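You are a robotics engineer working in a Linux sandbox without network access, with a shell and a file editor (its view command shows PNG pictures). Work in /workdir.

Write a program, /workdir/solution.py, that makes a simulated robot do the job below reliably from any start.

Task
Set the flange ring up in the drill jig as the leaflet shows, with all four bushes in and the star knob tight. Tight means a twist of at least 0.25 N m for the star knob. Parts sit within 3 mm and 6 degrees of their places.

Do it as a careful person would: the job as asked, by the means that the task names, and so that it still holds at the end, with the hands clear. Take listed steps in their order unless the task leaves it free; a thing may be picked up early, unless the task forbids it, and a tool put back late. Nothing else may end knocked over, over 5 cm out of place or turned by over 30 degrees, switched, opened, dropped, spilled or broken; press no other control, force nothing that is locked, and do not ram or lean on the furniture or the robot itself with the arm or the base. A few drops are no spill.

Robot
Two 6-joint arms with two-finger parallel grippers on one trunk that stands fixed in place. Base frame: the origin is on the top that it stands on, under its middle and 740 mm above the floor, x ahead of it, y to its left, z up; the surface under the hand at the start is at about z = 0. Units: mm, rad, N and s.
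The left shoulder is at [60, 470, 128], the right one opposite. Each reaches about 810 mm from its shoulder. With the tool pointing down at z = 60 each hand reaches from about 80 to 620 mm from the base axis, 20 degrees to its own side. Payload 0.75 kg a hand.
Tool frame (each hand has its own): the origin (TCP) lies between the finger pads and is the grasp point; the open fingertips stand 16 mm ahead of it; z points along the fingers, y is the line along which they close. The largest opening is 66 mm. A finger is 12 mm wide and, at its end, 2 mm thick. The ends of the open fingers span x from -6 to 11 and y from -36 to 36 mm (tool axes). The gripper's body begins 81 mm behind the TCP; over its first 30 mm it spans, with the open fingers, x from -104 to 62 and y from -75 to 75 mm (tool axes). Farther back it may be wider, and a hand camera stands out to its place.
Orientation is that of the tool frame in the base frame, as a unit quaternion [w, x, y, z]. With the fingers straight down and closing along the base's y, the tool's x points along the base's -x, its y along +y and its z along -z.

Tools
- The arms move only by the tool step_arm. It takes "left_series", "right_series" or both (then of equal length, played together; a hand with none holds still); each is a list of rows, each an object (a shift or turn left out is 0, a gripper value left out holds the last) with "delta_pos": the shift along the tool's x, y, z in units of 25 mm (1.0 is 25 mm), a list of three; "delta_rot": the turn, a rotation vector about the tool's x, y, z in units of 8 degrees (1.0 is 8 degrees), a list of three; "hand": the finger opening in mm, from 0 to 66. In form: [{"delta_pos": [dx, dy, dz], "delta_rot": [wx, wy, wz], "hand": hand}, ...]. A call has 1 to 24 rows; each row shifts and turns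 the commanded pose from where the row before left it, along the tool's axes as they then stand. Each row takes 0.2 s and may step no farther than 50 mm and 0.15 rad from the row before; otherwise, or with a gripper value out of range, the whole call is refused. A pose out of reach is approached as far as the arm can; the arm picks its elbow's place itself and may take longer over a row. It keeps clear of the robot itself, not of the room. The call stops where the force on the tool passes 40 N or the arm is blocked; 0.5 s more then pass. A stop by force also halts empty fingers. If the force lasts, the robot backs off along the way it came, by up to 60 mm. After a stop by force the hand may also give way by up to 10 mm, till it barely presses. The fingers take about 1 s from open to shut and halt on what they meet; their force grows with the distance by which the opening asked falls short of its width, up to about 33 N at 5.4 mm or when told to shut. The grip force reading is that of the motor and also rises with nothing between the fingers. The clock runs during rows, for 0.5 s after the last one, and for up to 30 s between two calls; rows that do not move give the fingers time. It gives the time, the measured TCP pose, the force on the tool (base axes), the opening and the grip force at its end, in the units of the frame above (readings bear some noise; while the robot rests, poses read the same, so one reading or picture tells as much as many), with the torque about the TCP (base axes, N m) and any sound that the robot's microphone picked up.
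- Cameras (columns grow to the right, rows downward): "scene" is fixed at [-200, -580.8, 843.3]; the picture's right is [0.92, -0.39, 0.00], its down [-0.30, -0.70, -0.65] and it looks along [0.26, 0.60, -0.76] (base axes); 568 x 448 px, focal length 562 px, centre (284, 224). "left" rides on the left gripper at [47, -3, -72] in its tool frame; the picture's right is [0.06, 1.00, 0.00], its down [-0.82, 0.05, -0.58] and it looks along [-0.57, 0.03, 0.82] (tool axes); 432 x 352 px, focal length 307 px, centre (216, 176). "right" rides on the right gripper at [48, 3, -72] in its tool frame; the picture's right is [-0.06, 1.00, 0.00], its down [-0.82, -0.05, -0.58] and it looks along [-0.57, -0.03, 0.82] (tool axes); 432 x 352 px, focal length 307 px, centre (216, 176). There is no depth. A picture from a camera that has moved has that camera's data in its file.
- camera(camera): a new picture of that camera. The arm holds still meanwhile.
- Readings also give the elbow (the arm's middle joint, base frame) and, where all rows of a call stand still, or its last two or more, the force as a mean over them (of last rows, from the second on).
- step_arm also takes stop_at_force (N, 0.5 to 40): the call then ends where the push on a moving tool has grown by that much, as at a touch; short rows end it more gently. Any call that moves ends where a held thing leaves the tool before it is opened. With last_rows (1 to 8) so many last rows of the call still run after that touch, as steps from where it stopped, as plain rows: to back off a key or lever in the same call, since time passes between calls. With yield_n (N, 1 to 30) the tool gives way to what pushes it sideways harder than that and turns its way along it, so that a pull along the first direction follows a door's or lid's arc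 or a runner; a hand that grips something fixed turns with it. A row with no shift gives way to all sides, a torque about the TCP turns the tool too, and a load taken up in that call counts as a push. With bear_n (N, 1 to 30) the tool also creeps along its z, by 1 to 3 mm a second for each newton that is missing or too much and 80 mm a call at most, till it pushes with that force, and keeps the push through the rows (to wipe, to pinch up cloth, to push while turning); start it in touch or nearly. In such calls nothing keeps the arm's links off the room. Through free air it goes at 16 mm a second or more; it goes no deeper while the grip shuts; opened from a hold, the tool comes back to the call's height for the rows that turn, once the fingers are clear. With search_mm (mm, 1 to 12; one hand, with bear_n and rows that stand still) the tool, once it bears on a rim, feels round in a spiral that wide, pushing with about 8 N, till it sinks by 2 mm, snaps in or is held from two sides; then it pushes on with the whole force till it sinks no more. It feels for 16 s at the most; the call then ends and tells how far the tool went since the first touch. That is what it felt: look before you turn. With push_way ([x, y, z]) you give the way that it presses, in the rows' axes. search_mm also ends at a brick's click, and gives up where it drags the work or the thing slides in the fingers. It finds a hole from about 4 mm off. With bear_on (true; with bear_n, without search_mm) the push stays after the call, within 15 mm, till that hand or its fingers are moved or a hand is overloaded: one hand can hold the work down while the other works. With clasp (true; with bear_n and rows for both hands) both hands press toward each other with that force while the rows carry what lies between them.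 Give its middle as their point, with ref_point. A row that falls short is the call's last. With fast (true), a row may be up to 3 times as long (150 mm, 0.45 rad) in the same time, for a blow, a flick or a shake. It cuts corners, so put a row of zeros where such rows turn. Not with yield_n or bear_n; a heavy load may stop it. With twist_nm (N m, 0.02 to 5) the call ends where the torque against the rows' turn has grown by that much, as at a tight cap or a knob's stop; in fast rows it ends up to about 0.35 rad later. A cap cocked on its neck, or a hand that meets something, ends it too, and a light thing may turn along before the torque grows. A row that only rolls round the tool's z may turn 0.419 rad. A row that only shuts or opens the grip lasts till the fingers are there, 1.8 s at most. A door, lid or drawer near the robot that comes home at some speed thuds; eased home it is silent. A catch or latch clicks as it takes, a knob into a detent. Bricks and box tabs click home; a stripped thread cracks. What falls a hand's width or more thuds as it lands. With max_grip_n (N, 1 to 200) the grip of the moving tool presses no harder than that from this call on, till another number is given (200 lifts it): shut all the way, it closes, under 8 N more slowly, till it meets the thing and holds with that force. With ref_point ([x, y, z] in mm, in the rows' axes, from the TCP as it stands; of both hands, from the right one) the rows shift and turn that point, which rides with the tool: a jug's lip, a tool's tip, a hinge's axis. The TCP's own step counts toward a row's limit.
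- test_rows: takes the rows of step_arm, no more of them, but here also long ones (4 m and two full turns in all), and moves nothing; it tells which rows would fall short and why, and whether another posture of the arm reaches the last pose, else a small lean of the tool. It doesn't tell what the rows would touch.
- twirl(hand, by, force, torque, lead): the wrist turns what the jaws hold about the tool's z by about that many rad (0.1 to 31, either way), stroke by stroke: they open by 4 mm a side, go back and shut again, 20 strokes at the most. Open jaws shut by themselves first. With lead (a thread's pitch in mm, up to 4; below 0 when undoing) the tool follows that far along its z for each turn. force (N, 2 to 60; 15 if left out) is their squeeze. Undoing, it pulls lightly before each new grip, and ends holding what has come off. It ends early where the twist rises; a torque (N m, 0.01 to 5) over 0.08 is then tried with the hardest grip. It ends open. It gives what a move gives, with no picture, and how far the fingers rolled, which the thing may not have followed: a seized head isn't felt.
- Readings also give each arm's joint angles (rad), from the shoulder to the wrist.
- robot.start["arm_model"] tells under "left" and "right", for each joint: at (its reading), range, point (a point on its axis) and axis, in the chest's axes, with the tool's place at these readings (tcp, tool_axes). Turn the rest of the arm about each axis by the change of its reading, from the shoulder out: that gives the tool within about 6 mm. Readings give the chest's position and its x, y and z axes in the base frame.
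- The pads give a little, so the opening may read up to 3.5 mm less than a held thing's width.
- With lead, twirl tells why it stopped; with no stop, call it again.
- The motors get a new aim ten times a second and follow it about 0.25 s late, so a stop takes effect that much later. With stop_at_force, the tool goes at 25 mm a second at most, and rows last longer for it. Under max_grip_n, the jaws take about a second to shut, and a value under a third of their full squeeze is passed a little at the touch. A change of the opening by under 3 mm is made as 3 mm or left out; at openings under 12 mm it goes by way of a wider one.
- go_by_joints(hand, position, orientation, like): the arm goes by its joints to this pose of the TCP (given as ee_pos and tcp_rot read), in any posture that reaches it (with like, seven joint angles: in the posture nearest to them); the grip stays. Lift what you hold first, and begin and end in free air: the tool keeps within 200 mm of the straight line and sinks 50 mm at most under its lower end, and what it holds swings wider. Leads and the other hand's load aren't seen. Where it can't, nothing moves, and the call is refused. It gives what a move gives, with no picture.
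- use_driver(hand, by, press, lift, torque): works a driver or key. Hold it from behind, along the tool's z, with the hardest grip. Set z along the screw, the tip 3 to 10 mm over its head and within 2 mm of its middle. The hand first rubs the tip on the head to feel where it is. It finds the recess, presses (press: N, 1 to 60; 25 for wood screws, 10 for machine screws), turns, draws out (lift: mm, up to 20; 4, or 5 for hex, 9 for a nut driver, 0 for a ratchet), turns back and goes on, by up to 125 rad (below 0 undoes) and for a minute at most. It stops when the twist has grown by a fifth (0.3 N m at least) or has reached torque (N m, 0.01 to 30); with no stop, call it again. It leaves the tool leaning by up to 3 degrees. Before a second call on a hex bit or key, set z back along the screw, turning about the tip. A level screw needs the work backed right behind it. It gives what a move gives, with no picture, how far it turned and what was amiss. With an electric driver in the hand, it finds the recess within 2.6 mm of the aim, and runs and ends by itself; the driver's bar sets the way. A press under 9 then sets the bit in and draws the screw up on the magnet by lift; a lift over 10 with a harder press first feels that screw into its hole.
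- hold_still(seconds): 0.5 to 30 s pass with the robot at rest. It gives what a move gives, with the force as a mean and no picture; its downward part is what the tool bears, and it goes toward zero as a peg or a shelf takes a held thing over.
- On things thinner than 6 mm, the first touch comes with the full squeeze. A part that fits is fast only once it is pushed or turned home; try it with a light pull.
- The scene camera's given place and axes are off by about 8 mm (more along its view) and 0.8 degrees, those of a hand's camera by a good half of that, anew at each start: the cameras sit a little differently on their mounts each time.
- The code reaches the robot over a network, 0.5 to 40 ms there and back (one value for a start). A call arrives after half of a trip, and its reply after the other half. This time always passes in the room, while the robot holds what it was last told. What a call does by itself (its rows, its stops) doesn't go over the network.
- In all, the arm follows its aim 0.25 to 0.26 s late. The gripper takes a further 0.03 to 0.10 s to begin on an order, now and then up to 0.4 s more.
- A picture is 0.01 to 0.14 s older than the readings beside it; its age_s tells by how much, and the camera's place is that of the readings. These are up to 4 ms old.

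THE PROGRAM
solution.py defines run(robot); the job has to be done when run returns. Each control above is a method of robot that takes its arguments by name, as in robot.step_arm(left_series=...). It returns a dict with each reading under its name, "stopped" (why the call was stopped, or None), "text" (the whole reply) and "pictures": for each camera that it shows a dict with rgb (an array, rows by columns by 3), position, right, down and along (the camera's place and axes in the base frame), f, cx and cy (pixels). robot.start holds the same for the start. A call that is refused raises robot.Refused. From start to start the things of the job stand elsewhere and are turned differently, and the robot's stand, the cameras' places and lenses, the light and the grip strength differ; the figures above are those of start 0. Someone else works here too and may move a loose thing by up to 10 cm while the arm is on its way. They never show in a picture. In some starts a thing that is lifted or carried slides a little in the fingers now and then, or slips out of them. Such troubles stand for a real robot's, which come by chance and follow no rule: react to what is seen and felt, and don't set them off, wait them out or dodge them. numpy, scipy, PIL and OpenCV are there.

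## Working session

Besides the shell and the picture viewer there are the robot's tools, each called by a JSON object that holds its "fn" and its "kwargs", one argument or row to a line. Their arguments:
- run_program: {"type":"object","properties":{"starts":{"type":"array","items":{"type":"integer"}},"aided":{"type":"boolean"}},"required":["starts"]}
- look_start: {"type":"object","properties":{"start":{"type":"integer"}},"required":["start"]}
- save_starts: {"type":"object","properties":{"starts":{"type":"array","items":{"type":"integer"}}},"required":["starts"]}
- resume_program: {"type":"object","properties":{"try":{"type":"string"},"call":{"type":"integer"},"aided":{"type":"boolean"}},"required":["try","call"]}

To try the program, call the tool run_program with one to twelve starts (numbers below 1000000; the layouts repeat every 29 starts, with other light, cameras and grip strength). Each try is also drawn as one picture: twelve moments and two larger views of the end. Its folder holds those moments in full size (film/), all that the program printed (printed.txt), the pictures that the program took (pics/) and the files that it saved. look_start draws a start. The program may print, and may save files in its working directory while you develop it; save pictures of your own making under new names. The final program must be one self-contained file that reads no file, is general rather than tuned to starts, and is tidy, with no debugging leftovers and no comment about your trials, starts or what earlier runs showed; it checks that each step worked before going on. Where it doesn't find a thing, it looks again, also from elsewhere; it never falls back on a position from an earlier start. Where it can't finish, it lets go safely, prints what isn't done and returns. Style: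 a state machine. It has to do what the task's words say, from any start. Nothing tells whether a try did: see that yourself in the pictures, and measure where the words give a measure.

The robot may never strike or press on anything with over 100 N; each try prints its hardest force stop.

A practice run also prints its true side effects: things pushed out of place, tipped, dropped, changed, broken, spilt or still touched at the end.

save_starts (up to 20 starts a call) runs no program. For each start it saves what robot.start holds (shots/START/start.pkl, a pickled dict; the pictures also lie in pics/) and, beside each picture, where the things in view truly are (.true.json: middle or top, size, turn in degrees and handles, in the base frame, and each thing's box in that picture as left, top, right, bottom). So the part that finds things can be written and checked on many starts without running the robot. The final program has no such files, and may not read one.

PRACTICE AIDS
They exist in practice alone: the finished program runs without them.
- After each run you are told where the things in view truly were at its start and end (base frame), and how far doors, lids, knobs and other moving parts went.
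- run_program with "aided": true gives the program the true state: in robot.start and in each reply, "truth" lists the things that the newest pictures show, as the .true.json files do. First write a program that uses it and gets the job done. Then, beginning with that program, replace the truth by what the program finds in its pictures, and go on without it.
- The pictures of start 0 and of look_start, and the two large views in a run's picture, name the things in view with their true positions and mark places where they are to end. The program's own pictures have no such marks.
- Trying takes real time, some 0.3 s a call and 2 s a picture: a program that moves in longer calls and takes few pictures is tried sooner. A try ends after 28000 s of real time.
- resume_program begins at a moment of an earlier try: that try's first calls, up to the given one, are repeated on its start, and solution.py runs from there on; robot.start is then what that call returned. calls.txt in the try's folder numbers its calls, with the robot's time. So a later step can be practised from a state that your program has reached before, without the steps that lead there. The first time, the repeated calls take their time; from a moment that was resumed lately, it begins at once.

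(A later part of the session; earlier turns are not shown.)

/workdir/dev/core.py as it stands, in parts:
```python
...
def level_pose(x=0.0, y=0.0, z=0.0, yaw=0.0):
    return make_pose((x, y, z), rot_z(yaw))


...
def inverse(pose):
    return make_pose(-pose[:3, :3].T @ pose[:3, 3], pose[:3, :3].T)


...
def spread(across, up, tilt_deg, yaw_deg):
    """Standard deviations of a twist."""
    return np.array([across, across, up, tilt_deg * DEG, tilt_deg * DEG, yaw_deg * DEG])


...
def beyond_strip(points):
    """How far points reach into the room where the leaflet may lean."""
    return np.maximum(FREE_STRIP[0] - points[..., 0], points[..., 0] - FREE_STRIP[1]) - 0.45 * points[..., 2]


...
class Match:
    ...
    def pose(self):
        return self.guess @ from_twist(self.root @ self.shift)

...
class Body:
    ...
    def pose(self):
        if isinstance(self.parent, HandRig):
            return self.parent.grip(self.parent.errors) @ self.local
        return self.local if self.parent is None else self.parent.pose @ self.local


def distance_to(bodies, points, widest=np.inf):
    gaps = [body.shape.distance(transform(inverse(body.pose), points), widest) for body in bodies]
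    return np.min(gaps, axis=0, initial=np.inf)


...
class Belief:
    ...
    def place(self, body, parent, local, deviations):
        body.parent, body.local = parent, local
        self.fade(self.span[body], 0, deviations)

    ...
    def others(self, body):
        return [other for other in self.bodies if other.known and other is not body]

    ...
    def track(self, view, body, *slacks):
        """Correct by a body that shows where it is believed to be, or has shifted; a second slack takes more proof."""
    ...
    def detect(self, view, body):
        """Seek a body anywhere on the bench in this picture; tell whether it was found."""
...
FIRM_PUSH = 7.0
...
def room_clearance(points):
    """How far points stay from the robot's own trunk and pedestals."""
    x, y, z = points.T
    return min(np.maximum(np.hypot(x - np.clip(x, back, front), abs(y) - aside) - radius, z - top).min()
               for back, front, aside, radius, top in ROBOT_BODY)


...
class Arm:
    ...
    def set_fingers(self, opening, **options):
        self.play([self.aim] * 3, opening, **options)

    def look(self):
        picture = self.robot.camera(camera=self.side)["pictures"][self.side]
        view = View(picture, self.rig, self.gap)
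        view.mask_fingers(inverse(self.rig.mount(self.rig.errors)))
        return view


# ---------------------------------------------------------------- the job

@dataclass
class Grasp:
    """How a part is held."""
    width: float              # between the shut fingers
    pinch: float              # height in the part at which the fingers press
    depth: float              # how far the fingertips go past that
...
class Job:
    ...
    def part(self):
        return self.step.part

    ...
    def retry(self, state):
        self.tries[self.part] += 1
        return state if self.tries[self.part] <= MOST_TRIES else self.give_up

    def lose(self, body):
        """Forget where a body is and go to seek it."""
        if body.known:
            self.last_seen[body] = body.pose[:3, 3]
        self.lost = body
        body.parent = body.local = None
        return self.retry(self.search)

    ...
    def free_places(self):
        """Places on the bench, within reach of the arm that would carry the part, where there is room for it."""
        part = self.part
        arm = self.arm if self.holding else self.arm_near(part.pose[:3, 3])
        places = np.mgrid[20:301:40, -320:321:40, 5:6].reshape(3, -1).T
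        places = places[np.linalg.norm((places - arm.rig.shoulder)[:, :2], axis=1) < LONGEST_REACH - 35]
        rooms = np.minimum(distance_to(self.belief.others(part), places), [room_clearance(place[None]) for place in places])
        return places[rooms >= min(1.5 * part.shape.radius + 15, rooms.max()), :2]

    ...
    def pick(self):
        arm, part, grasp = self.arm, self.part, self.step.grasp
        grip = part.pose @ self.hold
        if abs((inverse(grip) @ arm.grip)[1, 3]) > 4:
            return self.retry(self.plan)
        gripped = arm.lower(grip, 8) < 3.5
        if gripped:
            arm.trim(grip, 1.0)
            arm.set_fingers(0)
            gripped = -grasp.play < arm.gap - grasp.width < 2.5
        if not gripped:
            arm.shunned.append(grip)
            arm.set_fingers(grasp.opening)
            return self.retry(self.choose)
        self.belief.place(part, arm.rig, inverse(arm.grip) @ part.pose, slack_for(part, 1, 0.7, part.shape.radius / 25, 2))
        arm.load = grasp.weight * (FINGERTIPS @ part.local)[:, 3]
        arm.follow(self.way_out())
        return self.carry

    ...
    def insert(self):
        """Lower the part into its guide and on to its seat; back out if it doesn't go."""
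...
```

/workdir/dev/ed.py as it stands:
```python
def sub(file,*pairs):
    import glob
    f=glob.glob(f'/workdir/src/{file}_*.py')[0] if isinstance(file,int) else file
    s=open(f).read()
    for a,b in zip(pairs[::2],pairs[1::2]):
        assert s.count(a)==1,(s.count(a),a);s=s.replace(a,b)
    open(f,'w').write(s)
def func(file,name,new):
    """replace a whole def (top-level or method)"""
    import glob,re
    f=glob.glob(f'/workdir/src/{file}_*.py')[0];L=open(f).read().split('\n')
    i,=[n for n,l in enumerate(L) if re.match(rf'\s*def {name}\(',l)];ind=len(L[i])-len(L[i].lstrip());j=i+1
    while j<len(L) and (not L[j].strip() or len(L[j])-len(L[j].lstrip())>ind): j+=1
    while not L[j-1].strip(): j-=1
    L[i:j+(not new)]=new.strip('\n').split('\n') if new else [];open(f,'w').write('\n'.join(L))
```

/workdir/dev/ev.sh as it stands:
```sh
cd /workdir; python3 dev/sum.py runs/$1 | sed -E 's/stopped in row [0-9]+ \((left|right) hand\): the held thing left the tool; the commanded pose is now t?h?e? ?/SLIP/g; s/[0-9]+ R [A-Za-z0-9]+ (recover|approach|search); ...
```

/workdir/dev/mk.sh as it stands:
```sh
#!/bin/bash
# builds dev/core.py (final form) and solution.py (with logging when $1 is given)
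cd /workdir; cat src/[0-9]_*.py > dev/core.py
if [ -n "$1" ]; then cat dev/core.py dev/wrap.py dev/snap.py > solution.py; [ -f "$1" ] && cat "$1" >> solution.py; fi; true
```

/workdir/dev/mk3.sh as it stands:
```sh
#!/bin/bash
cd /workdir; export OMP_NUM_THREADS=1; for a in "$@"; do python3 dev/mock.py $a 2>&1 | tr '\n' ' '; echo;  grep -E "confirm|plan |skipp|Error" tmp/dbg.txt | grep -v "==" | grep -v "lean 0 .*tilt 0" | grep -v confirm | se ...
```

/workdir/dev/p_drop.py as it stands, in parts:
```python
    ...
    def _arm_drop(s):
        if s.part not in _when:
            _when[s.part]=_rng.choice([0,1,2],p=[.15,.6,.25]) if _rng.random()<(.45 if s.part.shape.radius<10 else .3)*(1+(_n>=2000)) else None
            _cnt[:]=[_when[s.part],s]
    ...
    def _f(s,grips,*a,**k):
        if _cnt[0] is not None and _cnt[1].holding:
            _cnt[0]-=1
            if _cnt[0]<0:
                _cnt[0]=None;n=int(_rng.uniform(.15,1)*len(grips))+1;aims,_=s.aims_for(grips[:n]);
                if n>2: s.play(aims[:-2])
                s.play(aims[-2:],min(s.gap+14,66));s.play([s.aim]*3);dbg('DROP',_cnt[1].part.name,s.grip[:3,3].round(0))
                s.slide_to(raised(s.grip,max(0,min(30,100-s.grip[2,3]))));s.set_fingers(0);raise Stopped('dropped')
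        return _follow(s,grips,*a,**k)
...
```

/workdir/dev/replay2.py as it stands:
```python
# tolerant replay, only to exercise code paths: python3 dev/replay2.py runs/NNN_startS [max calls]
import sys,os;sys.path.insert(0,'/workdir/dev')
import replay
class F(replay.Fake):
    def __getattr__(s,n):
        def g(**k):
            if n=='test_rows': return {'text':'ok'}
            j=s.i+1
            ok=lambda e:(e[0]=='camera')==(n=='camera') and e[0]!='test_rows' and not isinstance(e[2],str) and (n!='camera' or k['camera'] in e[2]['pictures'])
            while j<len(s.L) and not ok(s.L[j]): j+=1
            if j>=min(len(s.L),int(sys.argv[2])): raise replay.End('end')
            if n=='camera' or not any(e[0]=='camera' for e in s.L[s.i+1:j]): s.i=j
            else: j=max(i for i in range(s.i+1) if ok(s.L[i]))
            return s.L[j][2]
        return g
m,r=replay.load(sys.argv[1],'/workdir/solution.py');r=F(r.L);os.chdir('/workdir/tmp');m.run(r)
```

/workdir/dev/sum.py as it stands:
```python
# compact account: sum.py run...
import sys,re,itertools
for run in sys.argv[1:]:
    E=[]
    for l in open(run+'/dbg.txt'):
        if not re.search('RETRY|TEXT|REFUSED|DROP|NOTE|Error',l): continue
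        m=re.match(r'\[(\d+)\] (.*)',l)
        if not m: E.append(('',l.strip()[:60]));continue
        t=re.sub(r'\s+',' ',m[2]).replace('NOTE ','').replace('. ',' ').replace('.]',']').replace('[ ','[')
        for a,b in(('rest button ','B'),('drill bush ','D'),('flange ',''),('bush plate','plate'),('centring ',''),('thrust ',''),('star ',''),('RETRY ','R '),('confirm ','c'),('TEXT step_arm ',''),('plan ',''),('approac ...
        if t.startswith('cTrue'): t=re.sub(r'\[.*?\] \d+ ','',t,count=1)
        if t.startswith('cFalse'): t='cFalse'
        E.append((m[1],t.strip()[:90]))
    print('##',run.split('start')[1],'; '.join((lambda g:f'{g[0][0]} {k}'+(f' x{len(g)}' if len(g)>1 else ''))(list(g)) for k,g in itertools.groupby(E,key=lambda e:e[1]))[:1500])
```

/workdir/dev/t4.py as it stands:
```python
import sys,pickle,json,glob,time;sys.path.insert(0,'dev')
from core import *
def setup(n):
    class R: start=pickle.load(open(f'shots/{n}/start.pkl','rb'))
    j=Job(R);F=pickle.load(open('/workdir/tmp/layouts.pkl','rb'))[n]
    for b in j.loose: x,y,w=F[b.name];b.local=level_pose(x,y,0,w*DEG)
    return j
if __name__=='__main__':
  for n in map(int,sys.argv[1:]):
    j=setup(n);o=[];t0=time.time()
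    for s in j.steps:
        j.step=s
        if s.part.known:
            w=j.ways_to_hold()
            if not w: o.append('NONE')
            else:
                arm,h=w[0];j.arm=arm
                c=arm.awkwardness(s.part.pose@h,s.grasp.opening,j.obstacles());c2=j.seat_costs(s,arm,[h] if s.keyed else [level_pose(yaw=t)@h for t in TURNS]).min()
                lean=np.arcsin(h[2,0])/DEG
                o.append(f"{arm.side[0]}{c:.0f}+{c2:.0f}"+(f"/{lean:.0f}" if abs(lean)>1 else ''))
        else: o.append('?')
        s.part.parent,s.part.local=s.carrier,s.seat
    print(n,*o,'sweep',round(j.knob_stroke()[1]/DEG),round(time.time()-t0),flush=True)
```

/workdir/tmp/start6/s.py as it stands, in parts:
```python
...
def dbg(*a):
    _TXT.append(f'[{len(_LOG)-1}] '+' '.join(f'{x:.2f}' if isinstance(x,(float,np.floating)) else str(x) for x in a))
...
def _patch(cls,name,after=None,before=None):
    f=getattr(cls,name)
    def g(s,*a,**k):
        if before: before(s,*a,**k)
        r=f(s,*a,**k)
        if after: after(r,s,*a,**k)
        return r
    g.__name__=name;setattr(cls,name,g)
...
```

```bash
cd /workdir; grep -E "M jig base False" runs/02[0-8]*/dbg.txt | awk '$11>0.15&&$11<=0.4' | cut -c1-140 | head -20; cat runs/02[6-8]*/dbg.txt | grep -E "M jig base False" | awk '$11<=0.15{b=int($7*10)/10;c[b]++} END{for(x in c) print x,c[x]}' | sort | paste - - - - - -
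```

```text
runs/027_start1031/dbg.txt:[244]     M jig base False s 0.60 q 0.43 sh 0.17 c 0.35 [-0.2  0.1  0.1] [-0. -0.  0.]
runs/027_start1031/dbg.txt:[247]     M jig base False s 0.81 q 0.53 sh 0.20 c 0.24 [-0.7 -0.3  0.1] [-0.   0.   0.3]
runs/027_start1031/dbg.txt:[261]     M jig base False s 0.71 q 0.44 sh 0.39 c 0.29 [-0.2 -0.1 -0.1] [ 0.  -0.  -0.1]
runs/028_start2003/dbg.txt:[369]     M jig base False s 0.87 q 0.48 sh 0.20 c 0.22 [-0.6 -0.   0. ] [-0.  -0.   0.4]
runs/028_start2003/dbg.txt:[638]     M jig base False s 0.85 q 0.51 sh 0.17 c 0.23 [-0.7  0.2 -0.1] [0.1 0.  0.2]
0.7 5	0.8 21	0.9 143	1 372		
```

```bash
cd /workdir; export OMP_NUM_THREADS=1; python3 - <<'E'
import sys;sys.path.insert(0,'dev')
from ed import *
sub(5,'''        rooms = np.minimum(distance_to(self.belief.others(part), places), [room_clearance(place[None]) for place in places])
''','''        rooms = np.min([distance_to(self.belief.others(part), places), -beyond_strip(places),
                        [room_clearance(place[None]) for place in places]], axis=0)
''','''        if abs((inverse(grip) @ arm.grip)[1, 3]) > 4:
            return self.retry(self.plan)
''','''        if arm.push > 1.5 * FIRM_PUSH:
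            return self.retry(self.recover)
        if abs((inverse(grip) @ arm.grip)[1, 3]) > 4:
            return self.retry(self.plan)
''','''            arm.set_fingers(grasp.opening)
            return self.retry(self.choose)
''','''            arm.set_fingers(grasp.opening)
            return self.lose(part) if self.tries[part] > 1 else self.retry(self.choose)
''')
func(5,'look','''
    def look(self):
        """Take a picture and correct the arm's errors by what it shows of the jig, which may have been moved."""
        view = self.arm.look()
        if self.jig.known:
            if not self.belief.track(view, self.jig, spread(3, 0, 0, 2)):
                match = self.belief.match(view, self.jig)
                if match.share > 0.2 and match.support < 0.4 and not self.belief.detect(view, self.jig):
                    self.belief.track(view, self.jig, spread(35, 0, 0, 8))
            for step in self.steps:
                if step.done:
                    self.belief.track(view, step.part)
        return view
''')
sub('/workdir/dev/p_drop.py',"_when[s.part]=_rng.choice([0,1,2],p=[.15,.6,.25]) if","_when[s.part]=_rng.choice([0,1,2],p=[.15,.6,.25] if _n<3000 else [.7,.3,0]) if",
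"n=int(_rng.uniform(.15,1)*len(grips))+1","n=int((_rng.uniform(.15,1) if _n<3000 else _rng.uniform(.6,1) if len(grips)<9 else _rng.uniform(.1,.35))*len(grips))+1")
open('/workdir/dev/p_drop.py','a').write('''if _n>=3000 and _n%2==0:
    def _shift(s):
        if s.part.name in('rest button 2','bush plate','drill bush 3') and not s.tries[s.part]:
            r=np.random.default_rng(_n+len(_LOG));s.jig.local=level_pose(*r.uniform(-40,40,2))@s.jig.local@level_pose(yaw=r.uniform(-.1,.1));dbg('NOTE jig belief shifted',s.jig.pose[:2,3])
    _patch(Job,'pick',before=_shift)
''')
E
cat runs/02[6-8]*/dbg.txt | grep -B8 "== pick" | grep " mv " | sed -E 's/.*F \[[^,]*,[^,]*, ([-0-9.]+)\].*/\1/' | sort -n | tail -8 | paste -s
dev/mk.sh dev/p_drop.py; dev/mk3.sh "14 3001" "3 3002"| cut -c1-160 ; python3 dev/replay2.py runs/018_start2009 400 | tail -3
```

```text
2.7	2.8	2.9	3.1	3.1	3.1	3.7	12.9
skipped rest button 2 Not done: flange ring in its place, bush plate in its place, drill bush 1 in its place, drill bush 2 in its place, drill bush 3 in its pla
[166] skipped rest button 2	[170] right lean 20 roll 78 -56 tilt 0 
[215] right lean 130 roll 83 94 tilt 180 detour 	[239] right lean 40 roll 94 -56 tilt 90 
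[311] right lean -20 roll -90 3 tilt 20 	
The flange ring is set up and the star knob is tight. calls 444 pics 106 real 26 time 689 
[290] right lean -10 roll 116 10 tilt 0 	
replay.End: end

calls 126 pics 29 real 35
```

```bash
cd /workdir; export OMP_NUM_THREADS=1; python3 dev/mock.py 14 3001 | cut -c1-100; grep -E "==|DROP|RETRY|NOTE|fingers|Error" tmp/dbg.txt | cut -c1-90 | sed -n '14,44p'; grep -E "==|DROP|RETRY|NOTE|fingers|Error" tmp/dbg.txt | cut -c1-90 | tail -20
```

```text
skipped rest button 2
Not done: flange ring in its place, bush plate in its place, drill bush 1 in its place, drill bush 2
calls 606 pics 149 real 392
time 1230
[72] == pick | rest button 2 right t 149.20 tries 0
[74]   fingers 0 15 0.10
[75] == carry | rest button 2 right t 153.90 tries 0
[80] DROP rest button 2 [ 314. -243.  123.]
[82]   fingers 0 0 0.10
[82] RETRY rest button 2 recover
[82] == recover | rest button 2 right t 160.20 tries 1
[84]   fingers 24 24.00 0.10
[85] == verify | rest button 2 right t 164.70 tries 1
[94] RETRY rest button 2 search
[94] == search | rest button 2 right t 178.70 tries 2
[102] NOTE confirm False rest button 2 [ 432. -293.   10.] 40
[166] NOTE skipped rest button 2
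[166] == plan | rest button 3 left t 384.30 tries 0
[170] == approach | rest button 3 right t 304.10 tries 0
[175] == pick | rest button 3 right t 401.60 tries 0
[177]   fingers 0 15 0.10
[180] DROP rest button 3 [ 328. -216.   59.]
[182]   fingers 0 0 0.10
[182] RETRY rest button 3 recover
[182] == recover | rest button 3 right t 410.10 tries 1
[184]   fingers 24 24.00 0.10
[185] == verify | rest button 3 right t 416.00 tries 1
[194] RETRY rest button 3 search
[194] == search | rest button 3 right t 428.40 tries 2
[213] NOTE confirm True rest button 3 [ 198. -260.   12.] 180 [ 198. -260.   12.] 180
[213] == plan | rest button 3 right t 462.10 tries 2
[215] RETRY rest button 3 approach
[215]   plan right approach lean 130 roll 83 94 tilt 180 NOTE detour 
[215] == approach | rest button 3 right t 462.10 tries 3
[220] == pick | rest button 3 right t 470.40 tries 3
[539] == plan | flange ring right t 1074.90 tries 12
[539] RETRY flange ring search
[539] == search | flange ring right t 1074.90 tries 13
[555] NOTE confirm True flange ring [  15. -391.    0.] 0 [  15. -391.    0.] 0
[555] == plan | flange ring right t 1111.50 tries 13
[555] RETRY flange ring search
[555] == search | flange ring right t 1111.50 tries 14
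[571] NOTE confirm True flange ring [  15. -391.    0.] 0 [  15. -391.    0.] 0
[571] == plan | flange ring right t 1148.10 tries 14
[571] RETRY flange ring search
[571] == search | flange ring right t 1148.10 tries 15
[587] NOTE confirm True flange ring [  15. -391.    0.] 0 [  15. -391.    0.] 0
[587] == plan | flange ring right t 1184.70 tries 15
[587] RETRY flange ring search
[587] == search | flange ring right t 1184.70 tries 16
[603] NOTE confirm True flange ring [  15. -391.    0.] 0 [  15. -391.    0.] 0
[603] == plan | flange ring right t 1221.30 tries 16
[603] RETRY flange ring search
[603] == give_up | flange ring right t 1221.30 tries 17
[603] == withdraw | flange ring right t 1221.30 tries 17
```

{"fn": "run_program", "kwargs": {
  "starts": [3055,3029,3019,3041,3073,3049,3031,3061,3027,3021,3016,3036],
  "aided": true
}}

```text
start 3055: the program ran to its end; ended at 1580 s after 906 calls; force stops 0; side effects: none; picture: runs/029_start3055/film.png
truly, at the start (base frame, mm): jig base middle [155.0, 47.0, 47.0], turned -90.0 degrees; rest button middle [-12.0, 196.0, 17.0], turned -75.0 degrees; rest button middle [0.0, 149.0, 17.0], turned -75.0 degrees; rest button middle [12.0, 103.0, 17.0], turned -75.0 degrees; centring boss middle [151.0, 274.0, 25.0], turned -120.0 degrees; flange ring middle [288.0, 330.0, 8.0], turned -97.0 degrees; bush plate middle [239.0, -220.0, 14.0], turned -93.0 degrees; drill bush middle [13.0, -182.0, 18.0], turned -116.0 degrees; drill bush middle [-8.0, -225.0, 18.0], turned -116.0 degrees; thrust collar middle [131.0, -117.0, 6.0], turned -93.0 degrees; star knob middle [115.0, -306.0, 14.0], turned -115.0 degrees
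truly, at the end (base frame, mm): jig base middle [152.0, 50.0, 47.0], turned -89.0 degrees; flange ring middle [152.0, 63.0, 36.0], turned -157.0 degrees; bush plate middle [152.0, 47.0, 58.0], turned -89.0 degrees; drill bush middle [124.0, 34.0, 57.0], turned -136.0 degrees; drill bush middle [123.0, 91.0, 57.0], turned 133.0 degrees; drill bush middle [180.0, 92.0, 57.0], turned -145.0 degrees; drill bush middle [181.0, 36.0, 57.0], turned -80.0 degrees; thrust collar middle [152.0, 63.0, 78.0], turned -68.0 degrees; star knob middle [152.0, 63.0, 98.0], turned 36.0 degrees; bush stand middle [23.0, -162.0, 8.0], turned -115.0 degrees; button stand middle [1.0, 152.0, 8.0], turned -75.0 degrees
The flange ring is set up and the star knob is tight.
calls 907 pics 202 real 1917

start 3029: the program ran to its end; ended at 1175 s after 568 calls; force stops 0; side effects: none; picture: runs/029_start3029/film.png
truly, at the start (base frame, mm): jig base middle [145.0, 3.0, 47.0], turned 90.0 degrees; rest button middle [206.0, -257.0, 17.0], turned 70.0 degrees; rest button middle [222.0, -212.0, 17.0], turned 70.0 degrees; rest button middle [238.0, -167.0, 17.0], turned 70.0 degrees; centring boss middle [43.0, -143.0, 25.0], turned 65.0 degrees; flange ring middle [35.0, -297.0, 8.0], turned 105.0 degrees; bush plate middle [21.0, 189.0, 14.0], turned 108.0 degrees; drill bush middle [225.0, 195.0, 18.0], turned 90.0 degrees; drill bush middle [225.0, 243.0, 18.0], turned 90.0 degrees; drill bush middle [226.0, 291.0, 18.0], turned 90.0 degrees; drill bush middle [226.0, 339.0, 18.0], turned 90.0 degrees; thrust collar middle [293.0, 109.0, 6.0], turned 101.0 degrees; star knob middle [91.0, 339.0, 14.0], turned 55.0 degrees; bush stand middle [225.0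, 267.0, 8.0], turned 90.0 degrees; button stand middle [222.0, -212.0, 8.0], turned 70.0 degrees
truly, at the end (base frame, mm): jig base middle [145.0, 3.0, 47.0], turned 90.0 degrees; rest button middle [103.0, -10.0, 17.0], turned 9.0 degrees; rest button middle [166.0, -46.0, 17.0], turned 129.0 degrees; rest button middle [166.0, 27.0, 17.0], turned 43.0 degrees; centring boss middle [145.0, -10.0, 41.0], turned 76.0 degrees; flange ring middle [118.0, -333.0, 8.0], turned 103.0 degrees; bush plate middle [21.0, 189.0, 14.0], turned 108.0 degrees; drill bush middle [225.0, 195.0, 18.0], turned 90.0 degrees; drill bush middle [225.0, 243.0, 18.0], turned 90.0 degrees; drill bush middle [226.0, 291.0, 18.0], turned 90.0 degrees; drill bush middle [226.0, 339.0, 18.0], turned 90.0 degrees; thrust collar middle [293.0, 109.0, 6.0], turned 101.0 degrees; star knob middle [91.0, 339.0, 14.0], turned 55.0 degrees; bush stand middle [225.0, 267.0, 8.0], turned 90.0 degrees; button stand middle [222.0, -212.0, 8.0], turned 71.0 degrees
Not done: flange ring in its place, bush plate in its place, drill bush 1 in its place, drill bush 2 in its place, drill bush 3 in its place, drill bush 4 in its place, thrust collar in its place, star knob in its place, star knob tight
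calls 569 pics 145 real 1104

start 3019: the program ran to its end; ended at 4471 s after 1928 calls; force stops 0; side effects: none; picture: runs/029_start3019/film.png
truly, at the start (base frame, mm): jig base middle [155.0, 47.0, 47.0], turned -90.0 degrees; rest button middle [-17.0, 225.0, 17.0], turned -65.0 degrees; rest button middle [3.0, 182.0, 17.0], turned -65.0 degrees; rest button middle [24.0, 139.0, 17.0], turned -65.0 degrees; centring boss middle [154.0, 233.0, 25.0], turned -67.0 degrees; flange ring middle [280.0, 228.0, 8.0], turned -91.0 degrees; bush plate middle [263.0, -162.0, 14.0], turned -60.0 degrees; drill bush middle [18.0, -107.0, 18.0], turned -97.0 degrees; drill bush middle [12.0, -154.0, 18.0], turned -97.0 degrees; drill bush middle [7.0, -202.0, 18.0], turned -97.0 degrees; drill bush middle [1.0, -250.0, 18.0], turned -97.0 degrees; thrust collar middle [269.0, -29.0, 6.0], turned -112.0 degrees; star knob middle [138.0, -191.0, 14.0], turned -114.0 degrees; leaflet middle [494.0, 144.0, 133.0], turned -88.0 degrees; bush stand middle [9.0, -178.0, 8.0], turned -97.0 degrees
truly, at the end (base frame, mm): jig base middle [155.0, 47.0, 47.0], turned -90.0 degrees; rest button middle [-17.0, 225.0, 17.0], turned -65.0 degrees; rest button middle [3.0, 182.0, 17.0], turned -65.0 degrees; rest button middle [24.0, 139.0, 17.0], turned -65.0 degrees; flange ring middle [155.0, 60.0, 24.0], turned -131.0 degrees; bush plate middle [155.0, 44.0, 56.0], turned -89.0 degrees; drill bush middle [127.0, 31.0, 56.0], turned -103.0 degrees; drill bush middle [126.0, 88.0, 56.0], turned 152.0 degrees; drill bush middle [182.0, 89.0, 56.0], turned 36.0 degrees; drill bush middle [183.0, 32.0, 56.0], turned -72.0 degrees; thrust collar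 middle [155.0, 60.0, 76.0], turned -74.0 degrees; star knob middle [155.0, 60.0, 96.0], turned -16.0 degrees; leaflet middle [494.0, 144.0, 133.0], turned -88.0 degrees; bush stand middle [9.0, -179.0, 8.0], turned -97.0 degrees; button stand middle [3.0, 182.0, 8.0], turned -65.0 degrees
skipped rest button 1
skipped rest button 2
skipped rest button 3
The flange ring is set up and the star knob is tight.
calls 1929 pics 454 real 4598

start 3041: the program ran to its end; ended at 1910 s after 969 calls; force stops 0; side effects: none; picture: runs/029_start3041/film.png
truly, at the start (base frame, mm): jig base middle [155.0, 47.0, 47.0], turned -90.0 degrees; rest button middle [53.0, 257.0, 17.0], turned -123.0 degrees; rest button middle [26.0, 217.0, 17.0], turned -123.0 degrees; rest button middle [0.0, 176.0, 17.0], turned -123.0 degrees; centring boss middle [304.0, 220.0, 25.0], turned -75.0 degrees; flange ring middle [231.0, 378.0, 8.0], turned -115.0 degrees; bush plate middle [256.0, -146.0, 14.0], turned -67.0 degrees; drill bush middle [37.0, -88.0, 18.0], turned -106.0 degrees; drill bush middle [23.0, -134.0, 18.0], turned -106.0 degrees; drill bush middle [10.0, -180.0, 18.0], turned -106.0 degrees; drill bush middle [-4.0, -226.0, 18.0], turned -106.0 degrees; thrust collar middle [115.0, -176.0, 6.0], turned -73.0 degrees; star knob middle [112.0, -281.0, 14.0], turned -122.0 degrees; leaflet middle [493.0, -19.0, 133.0], turned -94.0 degrees; bush stand middle [17.0, -157.0, 8.0], turned -106.0 degrees
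truly, at the end (base frame, mm): jig base middle [154.0, 47.0, 47.0], turned -90.0 degrees; flange ring middle [155.0, 61.0, 36.0], turned -174.0 degrees; bush plate middle [155.0, 44.0, 58.0], turned -90.0 degrees; drill bush middle [126.0, 32.0, 57.0], turned 173.0 degrees; drill bush middle [127.0, 89.0, 57.0], turned 140.0 degrees; drill bush middle [183.0, 88.0, 57.0], turned -56.0 degrees; drill bush middle [183.0, 32.0, 57.0], turned -84.0 degrees; thrust collar middle [154.0, 61.0, 78.0], turned -69.0 degrees; star knob middle [91.0, -274.0, 18.0], turned -117.0 degrees; button stand middle [27.0, 216.0, 8.0], turned -124.0 degrees; bush stand middle [17.0, -156.0, 8.0], turned -106.0 degrees
Not done: star knob in its place, star knob tight
calls 970 pics 237 real 2013

start 3073: the program ran to its end; ended at 1676 s after 962 calls; force stops 0; side effects: none; picture: runs/029_start3073/film.png
truly, at the start (base frame, mm): jig base middle [145.0, -47.0, 47.0], turned 90.0 degrees; rest button middle [284.0, -237.0, 17.0], turned 75.0 degrees; rest button middle [296.0, -191.0, 17.0], turned 75.0 degrees; rest button middle [309.0, -144.0, 17.0], turned 75.0 degrees; centring boss middle [133.0, -204.0, 25.0], turned 98.0 degrees; flange ring middle [11.0, -274.0, 8.0], turned 87.0 degrees; bush plate middle [29.0, 210.0, 14.0], turned 120.0 degrees; drill bush middle [264.0, 134.0, 18.0], turned 99.0 degrees; drill bush middle [256.0, 182.0, 18.0], turned 99.0 degrees; drill bush middle [249.0, 229.0, 18.0], turned 99.0 degrees; drill bush middle [241.0, 277.0, 18.0], turned 99.0 degrees; thrust collar middle [258.0, 41.0, 6.0], turned 59.0 degrees; star knob middle [160.0, 232.0, 14.0], turned 111.0 degrees; bush stand middle [253.0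, 206.0, 8.0], turned 99.0 degrees; button stand middle [296.0, -191.0, 8.0], turned 75.0 degrees
truly, at the end (base frame, mm): jig base middle [143.0, -47.0, 47.0], turned 90.0 degrees; flange ring middle [143.0, -60.0, 36.0], turned 71.0 degrees; bush plate middle [144.0, -44.0, 58.0], turned 90.0 degrees; drill bush middle [115.0, -88.0, 57.0], turned -162.0 degrees; drill bush middle [172.0, -88.0, 57.0], turned -74.0 degrees; drill bush middle [172.0, -32.0, 57.0], turned -117.0 degrees; thrust collar middle [143.0, -60.0, 78.0], turned 29.0 degrees; star knob middle [143.0, -60.0, 98.0], turned -126.0 degrees; bush stand middle [252.0, 205.0, 8.0], turned 99.0 degrees; button stand middle [296.0, -190.0, 8.0], turned 75.0 degrees
The flange ring is set up and the star knob is tight.
calls 963 pics 213 real 1962

start 3049: the program ran to its end; ended at 2011 s after 1053 calls; force stops 0; side effects: none; picture: runs/029_start3049/film.png
truly, at the start (base frame, mm): jig base middle [145.0, -47.0, 47.0], turned 90.0 degrees; rest button middle [313.0, -264.0, 17.0], turned 118.0 degrees; rest button middle [290.0, -222.0, 17.0], turned 118.0 degrees; rest button middle [267.0, -180.0, 17.0], turned 118.0 degrees; centring boss middle [157.0, -185.0, 25.0], turned 85.0 degrees; flange ring middle [27.0, -251.0, 8.0], turned 73.0 degrees; bush plate middle [23.0, 166.0, 14.0], turned 99.0 degrees; drill bush middle [303.0, 95.0, 18.0], turned 118.0 degrees; drill bush middle [280.0, 137.0, 18.0], turned 118.0 degrees; drill bush middle [258.0, 180.0, 18.0], turned 118.0 degrees; drill bush middle [235.0, 222.0, 18.0], turned 118.0 degrees; thrust collar middle [142.0, 151.0, 6.0], turned 89.0 degrees; star knob middle [154.0, 251.0, 14.0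], turned 97.0 degrees; bush stand middle [269.0, 159.0, 8.0], turned 118.0 degrees; button stand middle [290.0, -222.0, 8.0], turned 118.0 degrees
truly, at the end (base frame, mm): jig base middle [145.0, -47.0, 47.0], turned 90.0 degrees; flange ring middle [146.0, -60.0, 36.0], turned 71.0 degrees; bush plate middle [145.0, -44.0, 58.0], turned 90.0 degrees; drill bush middle [116.0, -32.0, 57.0], turned 121.0 degrees; drill bush middle [117.0, -89.0, 57.0], turned 131.0 degrees; drill bush middle [173.0, -88.0, 57.0], turned -34.0 degrees; drill bush middle [173.0, -32.0, 57.0], turned 79.0 degrees; thrust collar middle [145.0, -60.0, 78.0], turned 75.0 degrees; star knob middle [145.0, -60.0, 98.0], turned -135.0 degrees; button stand middle [289.0, -223.0, 8.0], turned 118.0 degrees; bush stand middle [270.0, 163.0, 8.0], turned 119.0 degrees
The flange ring is set up and the star knob is tight.
calls 1054 pics 242 real 2263

start 3031: the program ran to its end; ended at 1727 s after 980 calls; force stops 0; side effects: none; picture: runs/029_start3031/film.png
truly, at the start (base frame, mm): jig base middle [155.0, 47.0, 47.0], turned -90.0 degrees; rest button middle [74.0, 261.0, 17.0], turned -65.0 degrees; rest button middle [115.0, 174.0, 17.0], turned -65.0 degrees; centring boss middle [218.0, 239.0, 25.0], turned -92.0 degrees; flange ring middle [242.0, 363.0, 8.0], turned -63.0 degrees; bush plate middle [243.0, -139.0, 14.0], turned -75.0 degrees; drill bush middle [-4.0, -95.0, 18.0], turned -79.0 degrees; drill bush middle [5.0, -142.0, 18.0], turned -79.0 degrees; drill bush middle [15.0, -189.0, 18.0], turned -79.0 degrees; drill bush middle [24.0, -236.0, 18.0], turned -79.0 degrees; thrust collar middle [110.0, -132.0, 6.0], turned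 -115.0 degrees; star knob middle [104.0, -284.0, 14.0], turned -57.0 degrees; leaflet middle [464.0, -29.0, 133.0], turned -98.0 degrees
truly, at the end (base frame, mm): jig base middle [155.0, 49.0, 47.0], turned -90.0 degrees; rest button middle [134.0, 25.0, 17.0], turned 89.0 degrees; flange ring middle [155.0, 62.0, 36.0], turned -123.0 degrees; bush plate middle [155.0, 46.0, 58.0], turned -90.0 degrees; drill bush middle [126.0, 34.0, 57.0], turned -97.0 degrees; drill bush middle [127.0, 90.0, 57.0], turned 179.0 degrees; drill bush middle [184.0, 90.0, 57.0], turned -102.0 degrees; drill bush middle [183.0, 34.0, 57.0], turned -54.0 degrees; thrust collar middle [155.0, 62.0, 78.0], turned -104.0 degrees; star knob middle [155.0, 62.0, 98.0], turned 67.0 degrees; button stand middle [94.0, 218.0, 8.0], turned -65.0 degrees; bush stand middle [12.0, -168.0, 8.0], turned -79.0 degrees; leaflet middle [464.0, -29.0, 133.0], turned -98.0 degrees
The flange ring is set up and the star knob is tight.
calls 981 pics 214 real 2093

start 3061: the program ran to its end; ended at 1700 s after 637 calls; force stops 0; side effects: none; picture: runs/029_start3061/film.png
truly, at the start (base frame, mm): jig base middle [155.0, -53.0, 47.0], turned -90.0 degrees; rest button middle [107.0, 173.0, 17.0], turned -76.0 degrees; rest button middle [119.0, 126.0, 17.0], turned -76.0 degrees; rest button middle [131.0, 80.0, 17.0], turned -76.0 degrees; centring boss middle [273.0, 35.0, 25.0], turned -127.0 degrees; flange ring middle [275.0, 251.0, 8.0], turned -55.0 degrees; bush plate middle [246.0, -266.0, 14.0], turned -100.0 degrees; drill bush middle [-5.0, -175.0, 18.0], turned -91.0 degrees; drill bush middle [-6.0, -223.0, 18.0], turned -91.0 degrees; drill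 bush middle [-7.0, -271.0, 18.0], turned -91.0 degrees; drill bush middle [-7.0, -319.0, 18.0], turned -91.0 degrees; thrust collar middle [84.0, -220.0, 6.0], turned -50.0 degrees; star knob middle [116.0, -303.0, 14.0], turned -62.0 degrees; leaflet middle [445.0, -173.0, 133.0], turned -92.0 degrees; bush stand middle [-6.0, -247.0, 8.0], turned -91.0 degrees
truly, at the end (base frame, mm): jig base middle [156.0, -58.0, 47.0], turned -92.0 degrees; centring boss middle [156.0, -45.0, 41.0], turned -143.0 degrees; flange ring middle [157.0, -46.0, 40.0], turned -75.0 degrees; bush plate middle [246.0, -266.0, 14.0], turned -100.0 degrees; drill bush middle [-5.0, -175.0, 18.0], turned -91.0 degrees; drill bush middle [-6.0, -223.0, 18.0], turned -91.0 degrees; drill bush middle [-7.0, -271.0, 18.0], turned -91.0 degrees; drill bush middle [-7.0, -319.0, 18.0], turned -91.0 degrees; thrust collar middle [84.0, -220.0, 6.0], turned -50.0 degrees; star knob middle [116.0, -303.0, 14.0], turned -62.0 degrees; leaflet middle [445.0, -173.0, 133.0], turned -92.0 degrees; button stand middle [119.0, 130.0, 8.0], turned -76.0 degrees; bush stand middle [-6.0, -247.0, 8.0], turned -91.0 degrees
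Not done: flange ring in its place, bush plate in its place, drill bush 1 in its place, drill bush 2 in its place, drill bush 3 in its place, drill bush 4 in its place, thrust collar in its place, star knob in its place, star knob tight
calls 638 pics 165 real 2933

start 3027: the program ran to its end; ended at 1645 s after 906 calls; force stops 0; side effects: none; picture: runs/029_start3027/film.png
truly, at the start (base frame, mm): jig base middle [155.0, 47.0, 47.0], turned -90.0 degrees; rest button middle [93.0, 277.0, 17.0], turned -91.0 degrees; rest button middle [93.0, 229.0, 17.0], turned -91.0 degrees; rest button middle [92.0, 181.0, 17.0], turned -91.0 degrees; centring boss middle [258.0, 245.0, 25.0], turned -92.0 degrees; flange ring middle [193.0, 366.0, 8.0], turned -84.0 degrees; bush plate middle [280.0, -180.0, 14.0], turned -67.0 degrees; drill bush middle [-15.0, -108.0, 18.0], turned -77.0 degrees; drill bush middle [-4.0, -154.0, 18.0], turned -77.0 degrees; drill bush middle [7.0, -201.0, 18.0], turned -77.0 degrees; drill bush middle [18.0, -248.0, 18.0], turned -77.0 degrees; thrust collar middle [113.0, -94.0, 6.0], turned -51.0 degrees; star knob middle [143.0, -208.0, 14.0], turned -89.0 degrees; leaflet middle [485.0, 83.0, 133.0], turned -92.0 degrees; button stand middle [93.0, 229.0, 8.0], turned -91.0 degrees; bush stand middle [1.0, -178.0, 8.0], turned -77.0 degrees
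truly, at the end (base frame, mm): jig base middle [155.0, 48.0, 47.0], turned -90.0 degrees; flange ring middle [155.0, 61.0, 36.0], turned -122.0 degrees; bush plate middle [155.0, 45.0, 58.0], turned -90.0 degrees; drill bush middle [127.0, 32.0, 57.0], turned 59.0 degrees; drill bush middle [127.0, 89.0, 57.0], turned 104.0 degrees; drill bush middle [183.0, 89.0, 57.0], turned 44.0 degrees; drill bush middle [183.0, 33.0, 57.0], turned 70.0 degrees; thrust collar middle [155.0, 60.0, 78.0], turned -46.0 degrees; star knob middle [155.0, 61.0, 98.0], turned 63.0 degrees; button stand middle [92.0, 230.0, 8.0], turned -91.0 degrees; leaflet middle [485.0, 83.0, 133.0], turned -92.0 degrees; bush stand middle [2.0, -179.0, 8.0], turned -77.0 degrees
The flange ring is set up and the star knob is tight.
calls 907 pics 201 real 1927

start 3021: the program ran to its end; ended at 1685 s after 952 calls; force stops 0; side effects: none; picture: runs/029_start3021/film.png
truly, at the start (base frame, mm): jig base middle [155.0, 47.0, 47.0], turned -90.0 degrees; rest button middle [60.0, 296.0, 17.0], turned -112.0 degrees; rest button middle [42.0, 252.0, 17.0], turned -112.0 degrees; rest button middle [24.0, 208.0, 17.0], turned -112.0 degrees; centring boss middle [145.0, 237.0, 25.0], turned -85.0 degrees; flange ring middle [285.0, 299.0, 8.0], turned -66.0 degrees; bush plate middle [250.0, -137.0, 14.0], turned -70.0 degrees; drill bush middle [68.0, -130.0, 18.0], turned -112.0 degrees; drill bush middle [51.0, -175.0, 18.0], turned -112.0 degrees; drill bush middle [33.0, -219.0, 18.0], turned -112.0 degrees; drill bush middle [15.0, -264.0, 18.0], turned -112.0 degrees; thrust collar middle [141.0, -136.0, 6.0], turned -86.0 degrees; star knob middle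 [255.0, -273.0, 14.0], turned -75.0 degrees; leaflet middle [480.0, -17.0, 133.0], turned -98.0 degrees; bush stand middle [42.0, -197.0, 8.0], turned -112.0 degrees
truly, at the end (base frame, mm): jig base middle [154.0, 47.0, 47.0], turned -90.0 degrees; flange ring middle [154.0, 60.0, 36.0], turned -116.0 degrees; bush plate middle [154.0, 44.0, 58.0], turned -90.0 degrees; drill bush middle [125.0, 32.0, 57.0], turned -142.0 degrees; drill bush middle [126.0, 89.0, 57.0], turned 118.0 degrees; drill bush middle [183.0, 88.0, 57.0], turned -130.0 degrees; drill bush middle [182.0, 32.0, 57.0], turned -88.0 degrees; thrust collar middle [154.0, 60.0, 78.0], turned -30.0 degrees; star knob middle [154.0, 60.0, 98.0], turned 104.0 degrees; button stand middle [42.0, 254.0, 8.0], turned -113.0 degrees; bush stand middle [41.0, -197.0, 8.0], turned -112.0 degrees
The flange ring is set up and the star knob is tight.
calls 953 pics 212 real 2051

start 3016: the program ran to its end; ended at 809 s after 483 calls; force stops 1, the hardest at 46 N; side effects: jig plate is still touched; picture: runs/029_start3016/film.png
truly, at the start (base frame, mm): jig base middle [155.0, 47.0, 47.0], turned -90.0 degrees; rest button middle [52.0, 333.0, 17.0], turned -103.0 degrees; centring boss middle [164.0, 195.0, 25.0], turned -85.0 degrees; flange ring middle [262.0, 367.0, 8.0], turned -90.0 degrees; bush plate middle [279.0, -181.0, 14.0], turned -74.0 degrees; drill bush middle [78.0, -167.0, 18.0], turned -92.0 degrees; drill bush middle [76.0, -215.0, 18.0], turned -92.0 degrees; drill bush middle [75.0, -263.0, 18.0], turned -92.0 degrees; drill bush middle [73.0, -311.0, 18.0], turned -92.0 degrees; thrust collar middle [169.0, -130.0, 6.0], turned -64.0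 degrees; star knob middle [148.0, -248.0, 14.0], turned -79.0 degrees; bush stand middle [75.0, -239.0, 8.0], turned -92.0 degrees; leaflet middle [485.0, 124.0, 133.0], turned -91.0 degrees
truly, at the end (base frame, mm): jig base middle [169.0, 26.0, 47.0], turned -93.0 degrees; centring boss middle [170.0, 39.0, 41.0], turned -106.0 degrees; flange ring middle [170.0, 39.0, 36.0], turned -179.0 degrees; bush plate middle [205.0, -416.0, 57.0], turned -121.0 degrees; drill bush middle [78.0, -167.0, 18.0], turned -92.0 degrees; drill bush middle [76.0, -215.0, 18.0], turned -92.0 degrees; drill bush middle [75.0, -263.0, 18.0], turned -92.0 degrees; drill bush middle [73.0, -311.0, 18.0], turned -92.0 degrees; thrust collar middle [169.0, -130.0, 6.0], turned -64.0 degrees; star knob middle [148.0, -248.0, 14.0], turned -79.0 degrees; bush stand middle [75.0, -239.0, 8.0], turned -92.0 degrees; button stand middle [42.0, 287.0, 8.0], turned -103.0 degrees; leaflet middle [485.0, 124.0, 133.0], turned -91.0 degrees
Not done: bush plate in its place, drill bush 1 in its place, drill bush 2 in its place, drill bush 3 in its place, drill bush 4 in its place, thrust collar in its place, star knob in its place, star knob tight
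calls 484 pics 112 real 1155

start 3036: the program ran to its end; ended at 689 s after 319 calls; force stops 0; side effects: none; picture: runs/029_start3036/film.png
truly, at the start (base frame, mm): jig base middle [145.0, 53.0, 47.0], turned 90.0 degrees; rest button middle [274.0, -215.0, 17.0], turned 82.0 degrees; rest button middle [280.0, -167.0, 17.0], turned 82.0 degrees; rest button middle [287.0, -120.0, 17.0], turned 82.0 degrees; centring boss middle [138.0, -119.0, 25.0], turned 100.0 degrees; flange ring middle [134.0, -286.0, 8.0], turned 80.0 degrees; bush plate middle [42.0, 281.0, 14.0], turned 101.0 degrees; drill bush middle [331.0, 165.0, 18.0], turned 92.0 degrees; drill bush middle [330.0, 213.0, 18.0], turned 92.0 degrees; drill bush middle [328.0, 261.0, 18.0], turned 92.0 degrees; drill bush middle [327.0, 309.0, 18.0], turned 92.0 degrees; thrust collar middle [156.0, 192.0, 6.0], turned 76.0 degrees; star knob middle [168.0, 302.0, 14.0], turned 54.0 degrees; bush stand middle [329.0, 237.0, 8.0], turned 92.0 degrees; button stand middle [280.0, -167.0, 8.0], turned 82.0 degrees
truly, at the end (base frame, mm): jig base middle [152.0, 68.0, 47.0], turned 92.0 degrees; rest button middle [174.0, 19.0, 17.0], turned 142.0 degrees; centring boss middle [152.0, 55.0, 41.0], turned 107.0 degrees; flange ring middle [153.0, 56.0, 36.0], turned 113.0 degrees; bush plate middle [132.0, 2.0, 59.0], turned 83.0 degrees; drill bush middle [331.0, 165.0, 18.0], turned 92.0 degrees; drill bush middle [330.0, 213.0, 18.0], turned 92.0 degrees; drill bush middle [328.0, 261.0, 18.0], turned 92.0 degrees; drill bush middle [327.0, 309.0, 18.0], turned 92.0 degrees; thrust collar middle [156.0, 192.0, 6.0], turned 76.0 degrees; star knob middle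 [168.0, 302.0, 14.0], turned 54.0 degrees; bush stand middle [329.0, 237.0, 8.0], turned 92.0 degrees; button stand middle [280.0, -168.0, 8.0], turned 82.0 degrees
Not done: bush plate in its place, drill bush 1 in its place, drill bush 2 in its place, drill bush 3 in its place, drill bush 4 in its place, thrust collar in its place, star knob in its place, star knob tight
calls 320 pics 83 real 657
```

```bash
cd /workdir; grep -E "==|found|RETRY|NOTE|unreach" runs/029_start3019/dbg.txt | head -30 | cut -c1-120; for s in 3029 3041 3061; do dev/ev.sh 029_start$s 1-1500; done
```

```text
[0] == survey | rest button 1 None t None tries 0
[8] found jig base [159.  53.] -89
[8] found flange ring [282. 221.] 0
[8] found thrust collar [275. -34.] 0
[8] found bush stand [ -4. 194.] 116
[8] found button stand [  7. 173.] 116
[8] found centring boss [157. 227.] 0
[16] found bush plate [ 264. -154.] -61
[16] found star knob [ 145. -196.] 11
[36] == plan | rest button 1 left t 95.70 tries 0
[38] == approach | rest button 1 left t 95.70 tries 0
[41] RETRY rest button 1 search
[41] == search | rest button 1 left t 104.40 tries 1
[44] found button stand [  9. 182.] 115
[44] == plan | rest button 1 left t 109.10 tries 1
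[46] == approach | rest button 1 left t 109.10 tries 1
[48] RETRY rest button 1 search
[48] == search | rest button 1 left t 115.30 tries 2
[63] NOTE confirm False rest button 1 [ 128. -178.   32.] 64
[64]   unreachable [-36. 176. 170.] l short: row 14, 15, 16, 17, 18 (row 14: the arm would meet the robot's body; short 
[78] NOTE confirm False rest button 1 [ 145. -172.   37.] 118
[79]   unreachable [-42. 164. 170.] l short: row 11, 12, 13, 14, 15 (row 11: the arm would meet the robot's body; short 
[80]   unreachable [-45. 151. 170.] l short: row 11, 12, 13, 14, 15 (row 11: the arm would meet the robot's body; short 
[81]   unreachable [-46. 138. 170.] l short: row 10, 11, 12, 13, 14 (row 10: the arm would meet the robot's body; short 
[82]   unreachable [-45. 125. 170.] l short: row 10, 11, 12, 13, 14 (row 10: the arm would meet the robot's body; short 
[83]   unreachable [-50. 184. 205.] l short: row 11, 12, 13, 14, 15 (row 11: the arm would meet the robot's body; short 
[84]   unreachable [-56. 169. 205.] l short: row 11, 12, 13, 14, 15 (row 11: the arm would meet the robot's body; short 
[85]   unreachable [-60. 154. 205.] l short: row 11, 12, 13, 14, 15 (row 11: the arm would meet the robot's body; short 
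[86]   unreachable [-62. 138. 205.] l short: row 11, 12, 13, 14, 15 (row 11: the arm would meet the robot's body; short 
[87]   unreachable [-60. 122. 205.] l short: row 11, 12, 13, 14, 15 (row 11: the arm would meet the robot's body; short 
## 3029 48 DROP B1 [202 -258 52]; 76 cTrue B1 [203 -258 16] 0; 114 DROP B2 [219 -212 58]; 141 cTrue B2 [219 -213 16] 0; 181 DROP B3 [233 -169 56]; 212 cTrue B3 [236 -168 16] 0; 249 DROP boss [40 -144 71]; 276 cTrue boss [41 -146 1] 0; 323 cFalse x12
## 3041 49 DROP B1 [6 177 57]; 76 cTrue B1 [8 177 16] 0; 115 DROP B2 [34 217 56]; 143 cTrue B2 [35 218 16] 0; 163 coax 5.30; 165 coaxed 1.16; 184 DROP B3 [62 257 59]; 212 cTrue B3 [63 258 16] 0; 253 DROP boss [311 219 75]; 281 cTrue boss [311 220 1] 1; 351 DROP plate [254 -130 138]; 377 cTrue plate [255 -130 0] 0; 418 DROP D1 [-1 -221 50]; 445 cTrue D1 [0 -222 17] 1; 488 DROP D2 [45 -173 134]; 527 cTrue D2 [-0 -165 26] 92; 572 DROP D3 [27 -131 132]; 600 cTrue D3 [28 -131 16] 1; 640 DROP D4 [42 -83 61]; 664 cTrue D4 [40 -83 16] 0; 737 DROP knob [116 -277 53]; 769 cFalse x11
## 3061 63 DROP B1 [129 76 59]; 90 cFalse; 106 cTrue B1 [130 77 16] 0; 126 coax 4.50; 128 coaxed 1.06; 151 DROP B2 [116 126 133]; 182 cTrue B2 [121 123 21] 69; 225 DROP B3 [106 170 52]; 255 cTrue B3 [107 172 16] 0; 365 cTrue ring [153 -49 32] 9; 383 cTrue ring [153 -49 31] 9; 401 cTrue ring [153 -49 31] 9; 419 cTrue ring [153 -49 32] 8; 437 cTrue ring [153 -49 32] 8; 455 cTrue ring [153 -50 31] 9; 473 cTrue ring [153 -49 32] 9; 491 cTrue ring [153 -49 32] 8; 509 cTrue ring [153 -49 32] 8; 527 cTrue ring [153 -49 32] 8; 545 cTrue ring [153 -49 32] 8; 563 cTrue ring [153 -49 31] 9; 581 cTrue ring [153 -50 31] 9; 599 cTrue ring [153 -49 31] 9; 617 cTrue ring [153 -49 32] 8; 635 cTrue ring [153 -49 32] 8; 635 R ring search
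```

```bash
cd /workdir; grep -n camera runs/029_start3019/calls.txt | head -16 | cut -c1-60 | paste - - - -; cat dev/pics.py
```

```text
8:8 13.9 s camera	10:10 19.3 s camera	13:13 25.6 s camera	16:16 35.3 s camera
20:20 49.3 s camera	24:24 62.0 s camera	26:26 66.0 s camera	29:29 72.5 s camera
32:32 82.3 s camera	36:36 95.7 s camera	41:41 104.5 s camera	44:44 109.1 s camera
48:48 115.4 s camera	51:51 119.9 s camera	55:55 135.3 s camera	59:59 141.7 s camera
# montage of logged pictures: pics.py run cols scale idx...
import sys,pickle,numpy as np,cv2
def montage(ims,cols,scale,out='/workdir/tmp/a.png'):
    T=[]
    for n,im,flip in ims:
        im=np.ascontiguousarray(im[::-1,::-1] if flip else im).astype(np.uint8);im=cv2.resize(im,(int(432*scale),int(352*scale)),interpolation=cv2.INTER_AREA if scale<1 else cv2.INTER_CUBIC)
        cv2.putText(im,str(n),(2,12),0,.42,(255,255,0));T.append(im)
    while len(T)%cols: T.append(T[0]*0)
    cv2.imwrite(out,np.vstack([np.hstack(T[i:i+cols]) for i in range(0,len(T),cols)])[...,::-1])
if __name__=='__main__':
    ims=[]
    for a in sys.argv[3:]:
        if '_' in a: L=pickle.load(open(f'/workdir/runs/{a}/log.pkl','rb'));r=a.split('start')[1];continue
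        i=int(a)
        while L[i][0]!='camera': i+=1
        (c,p),=L[i][2]['pictures'].items();ims.append((f'{r}:{i}',np.asarray(p['rgb']),c!='scene'))
    montage(ims,int(sys.argv[1]),float(sys.argv[2]))
```

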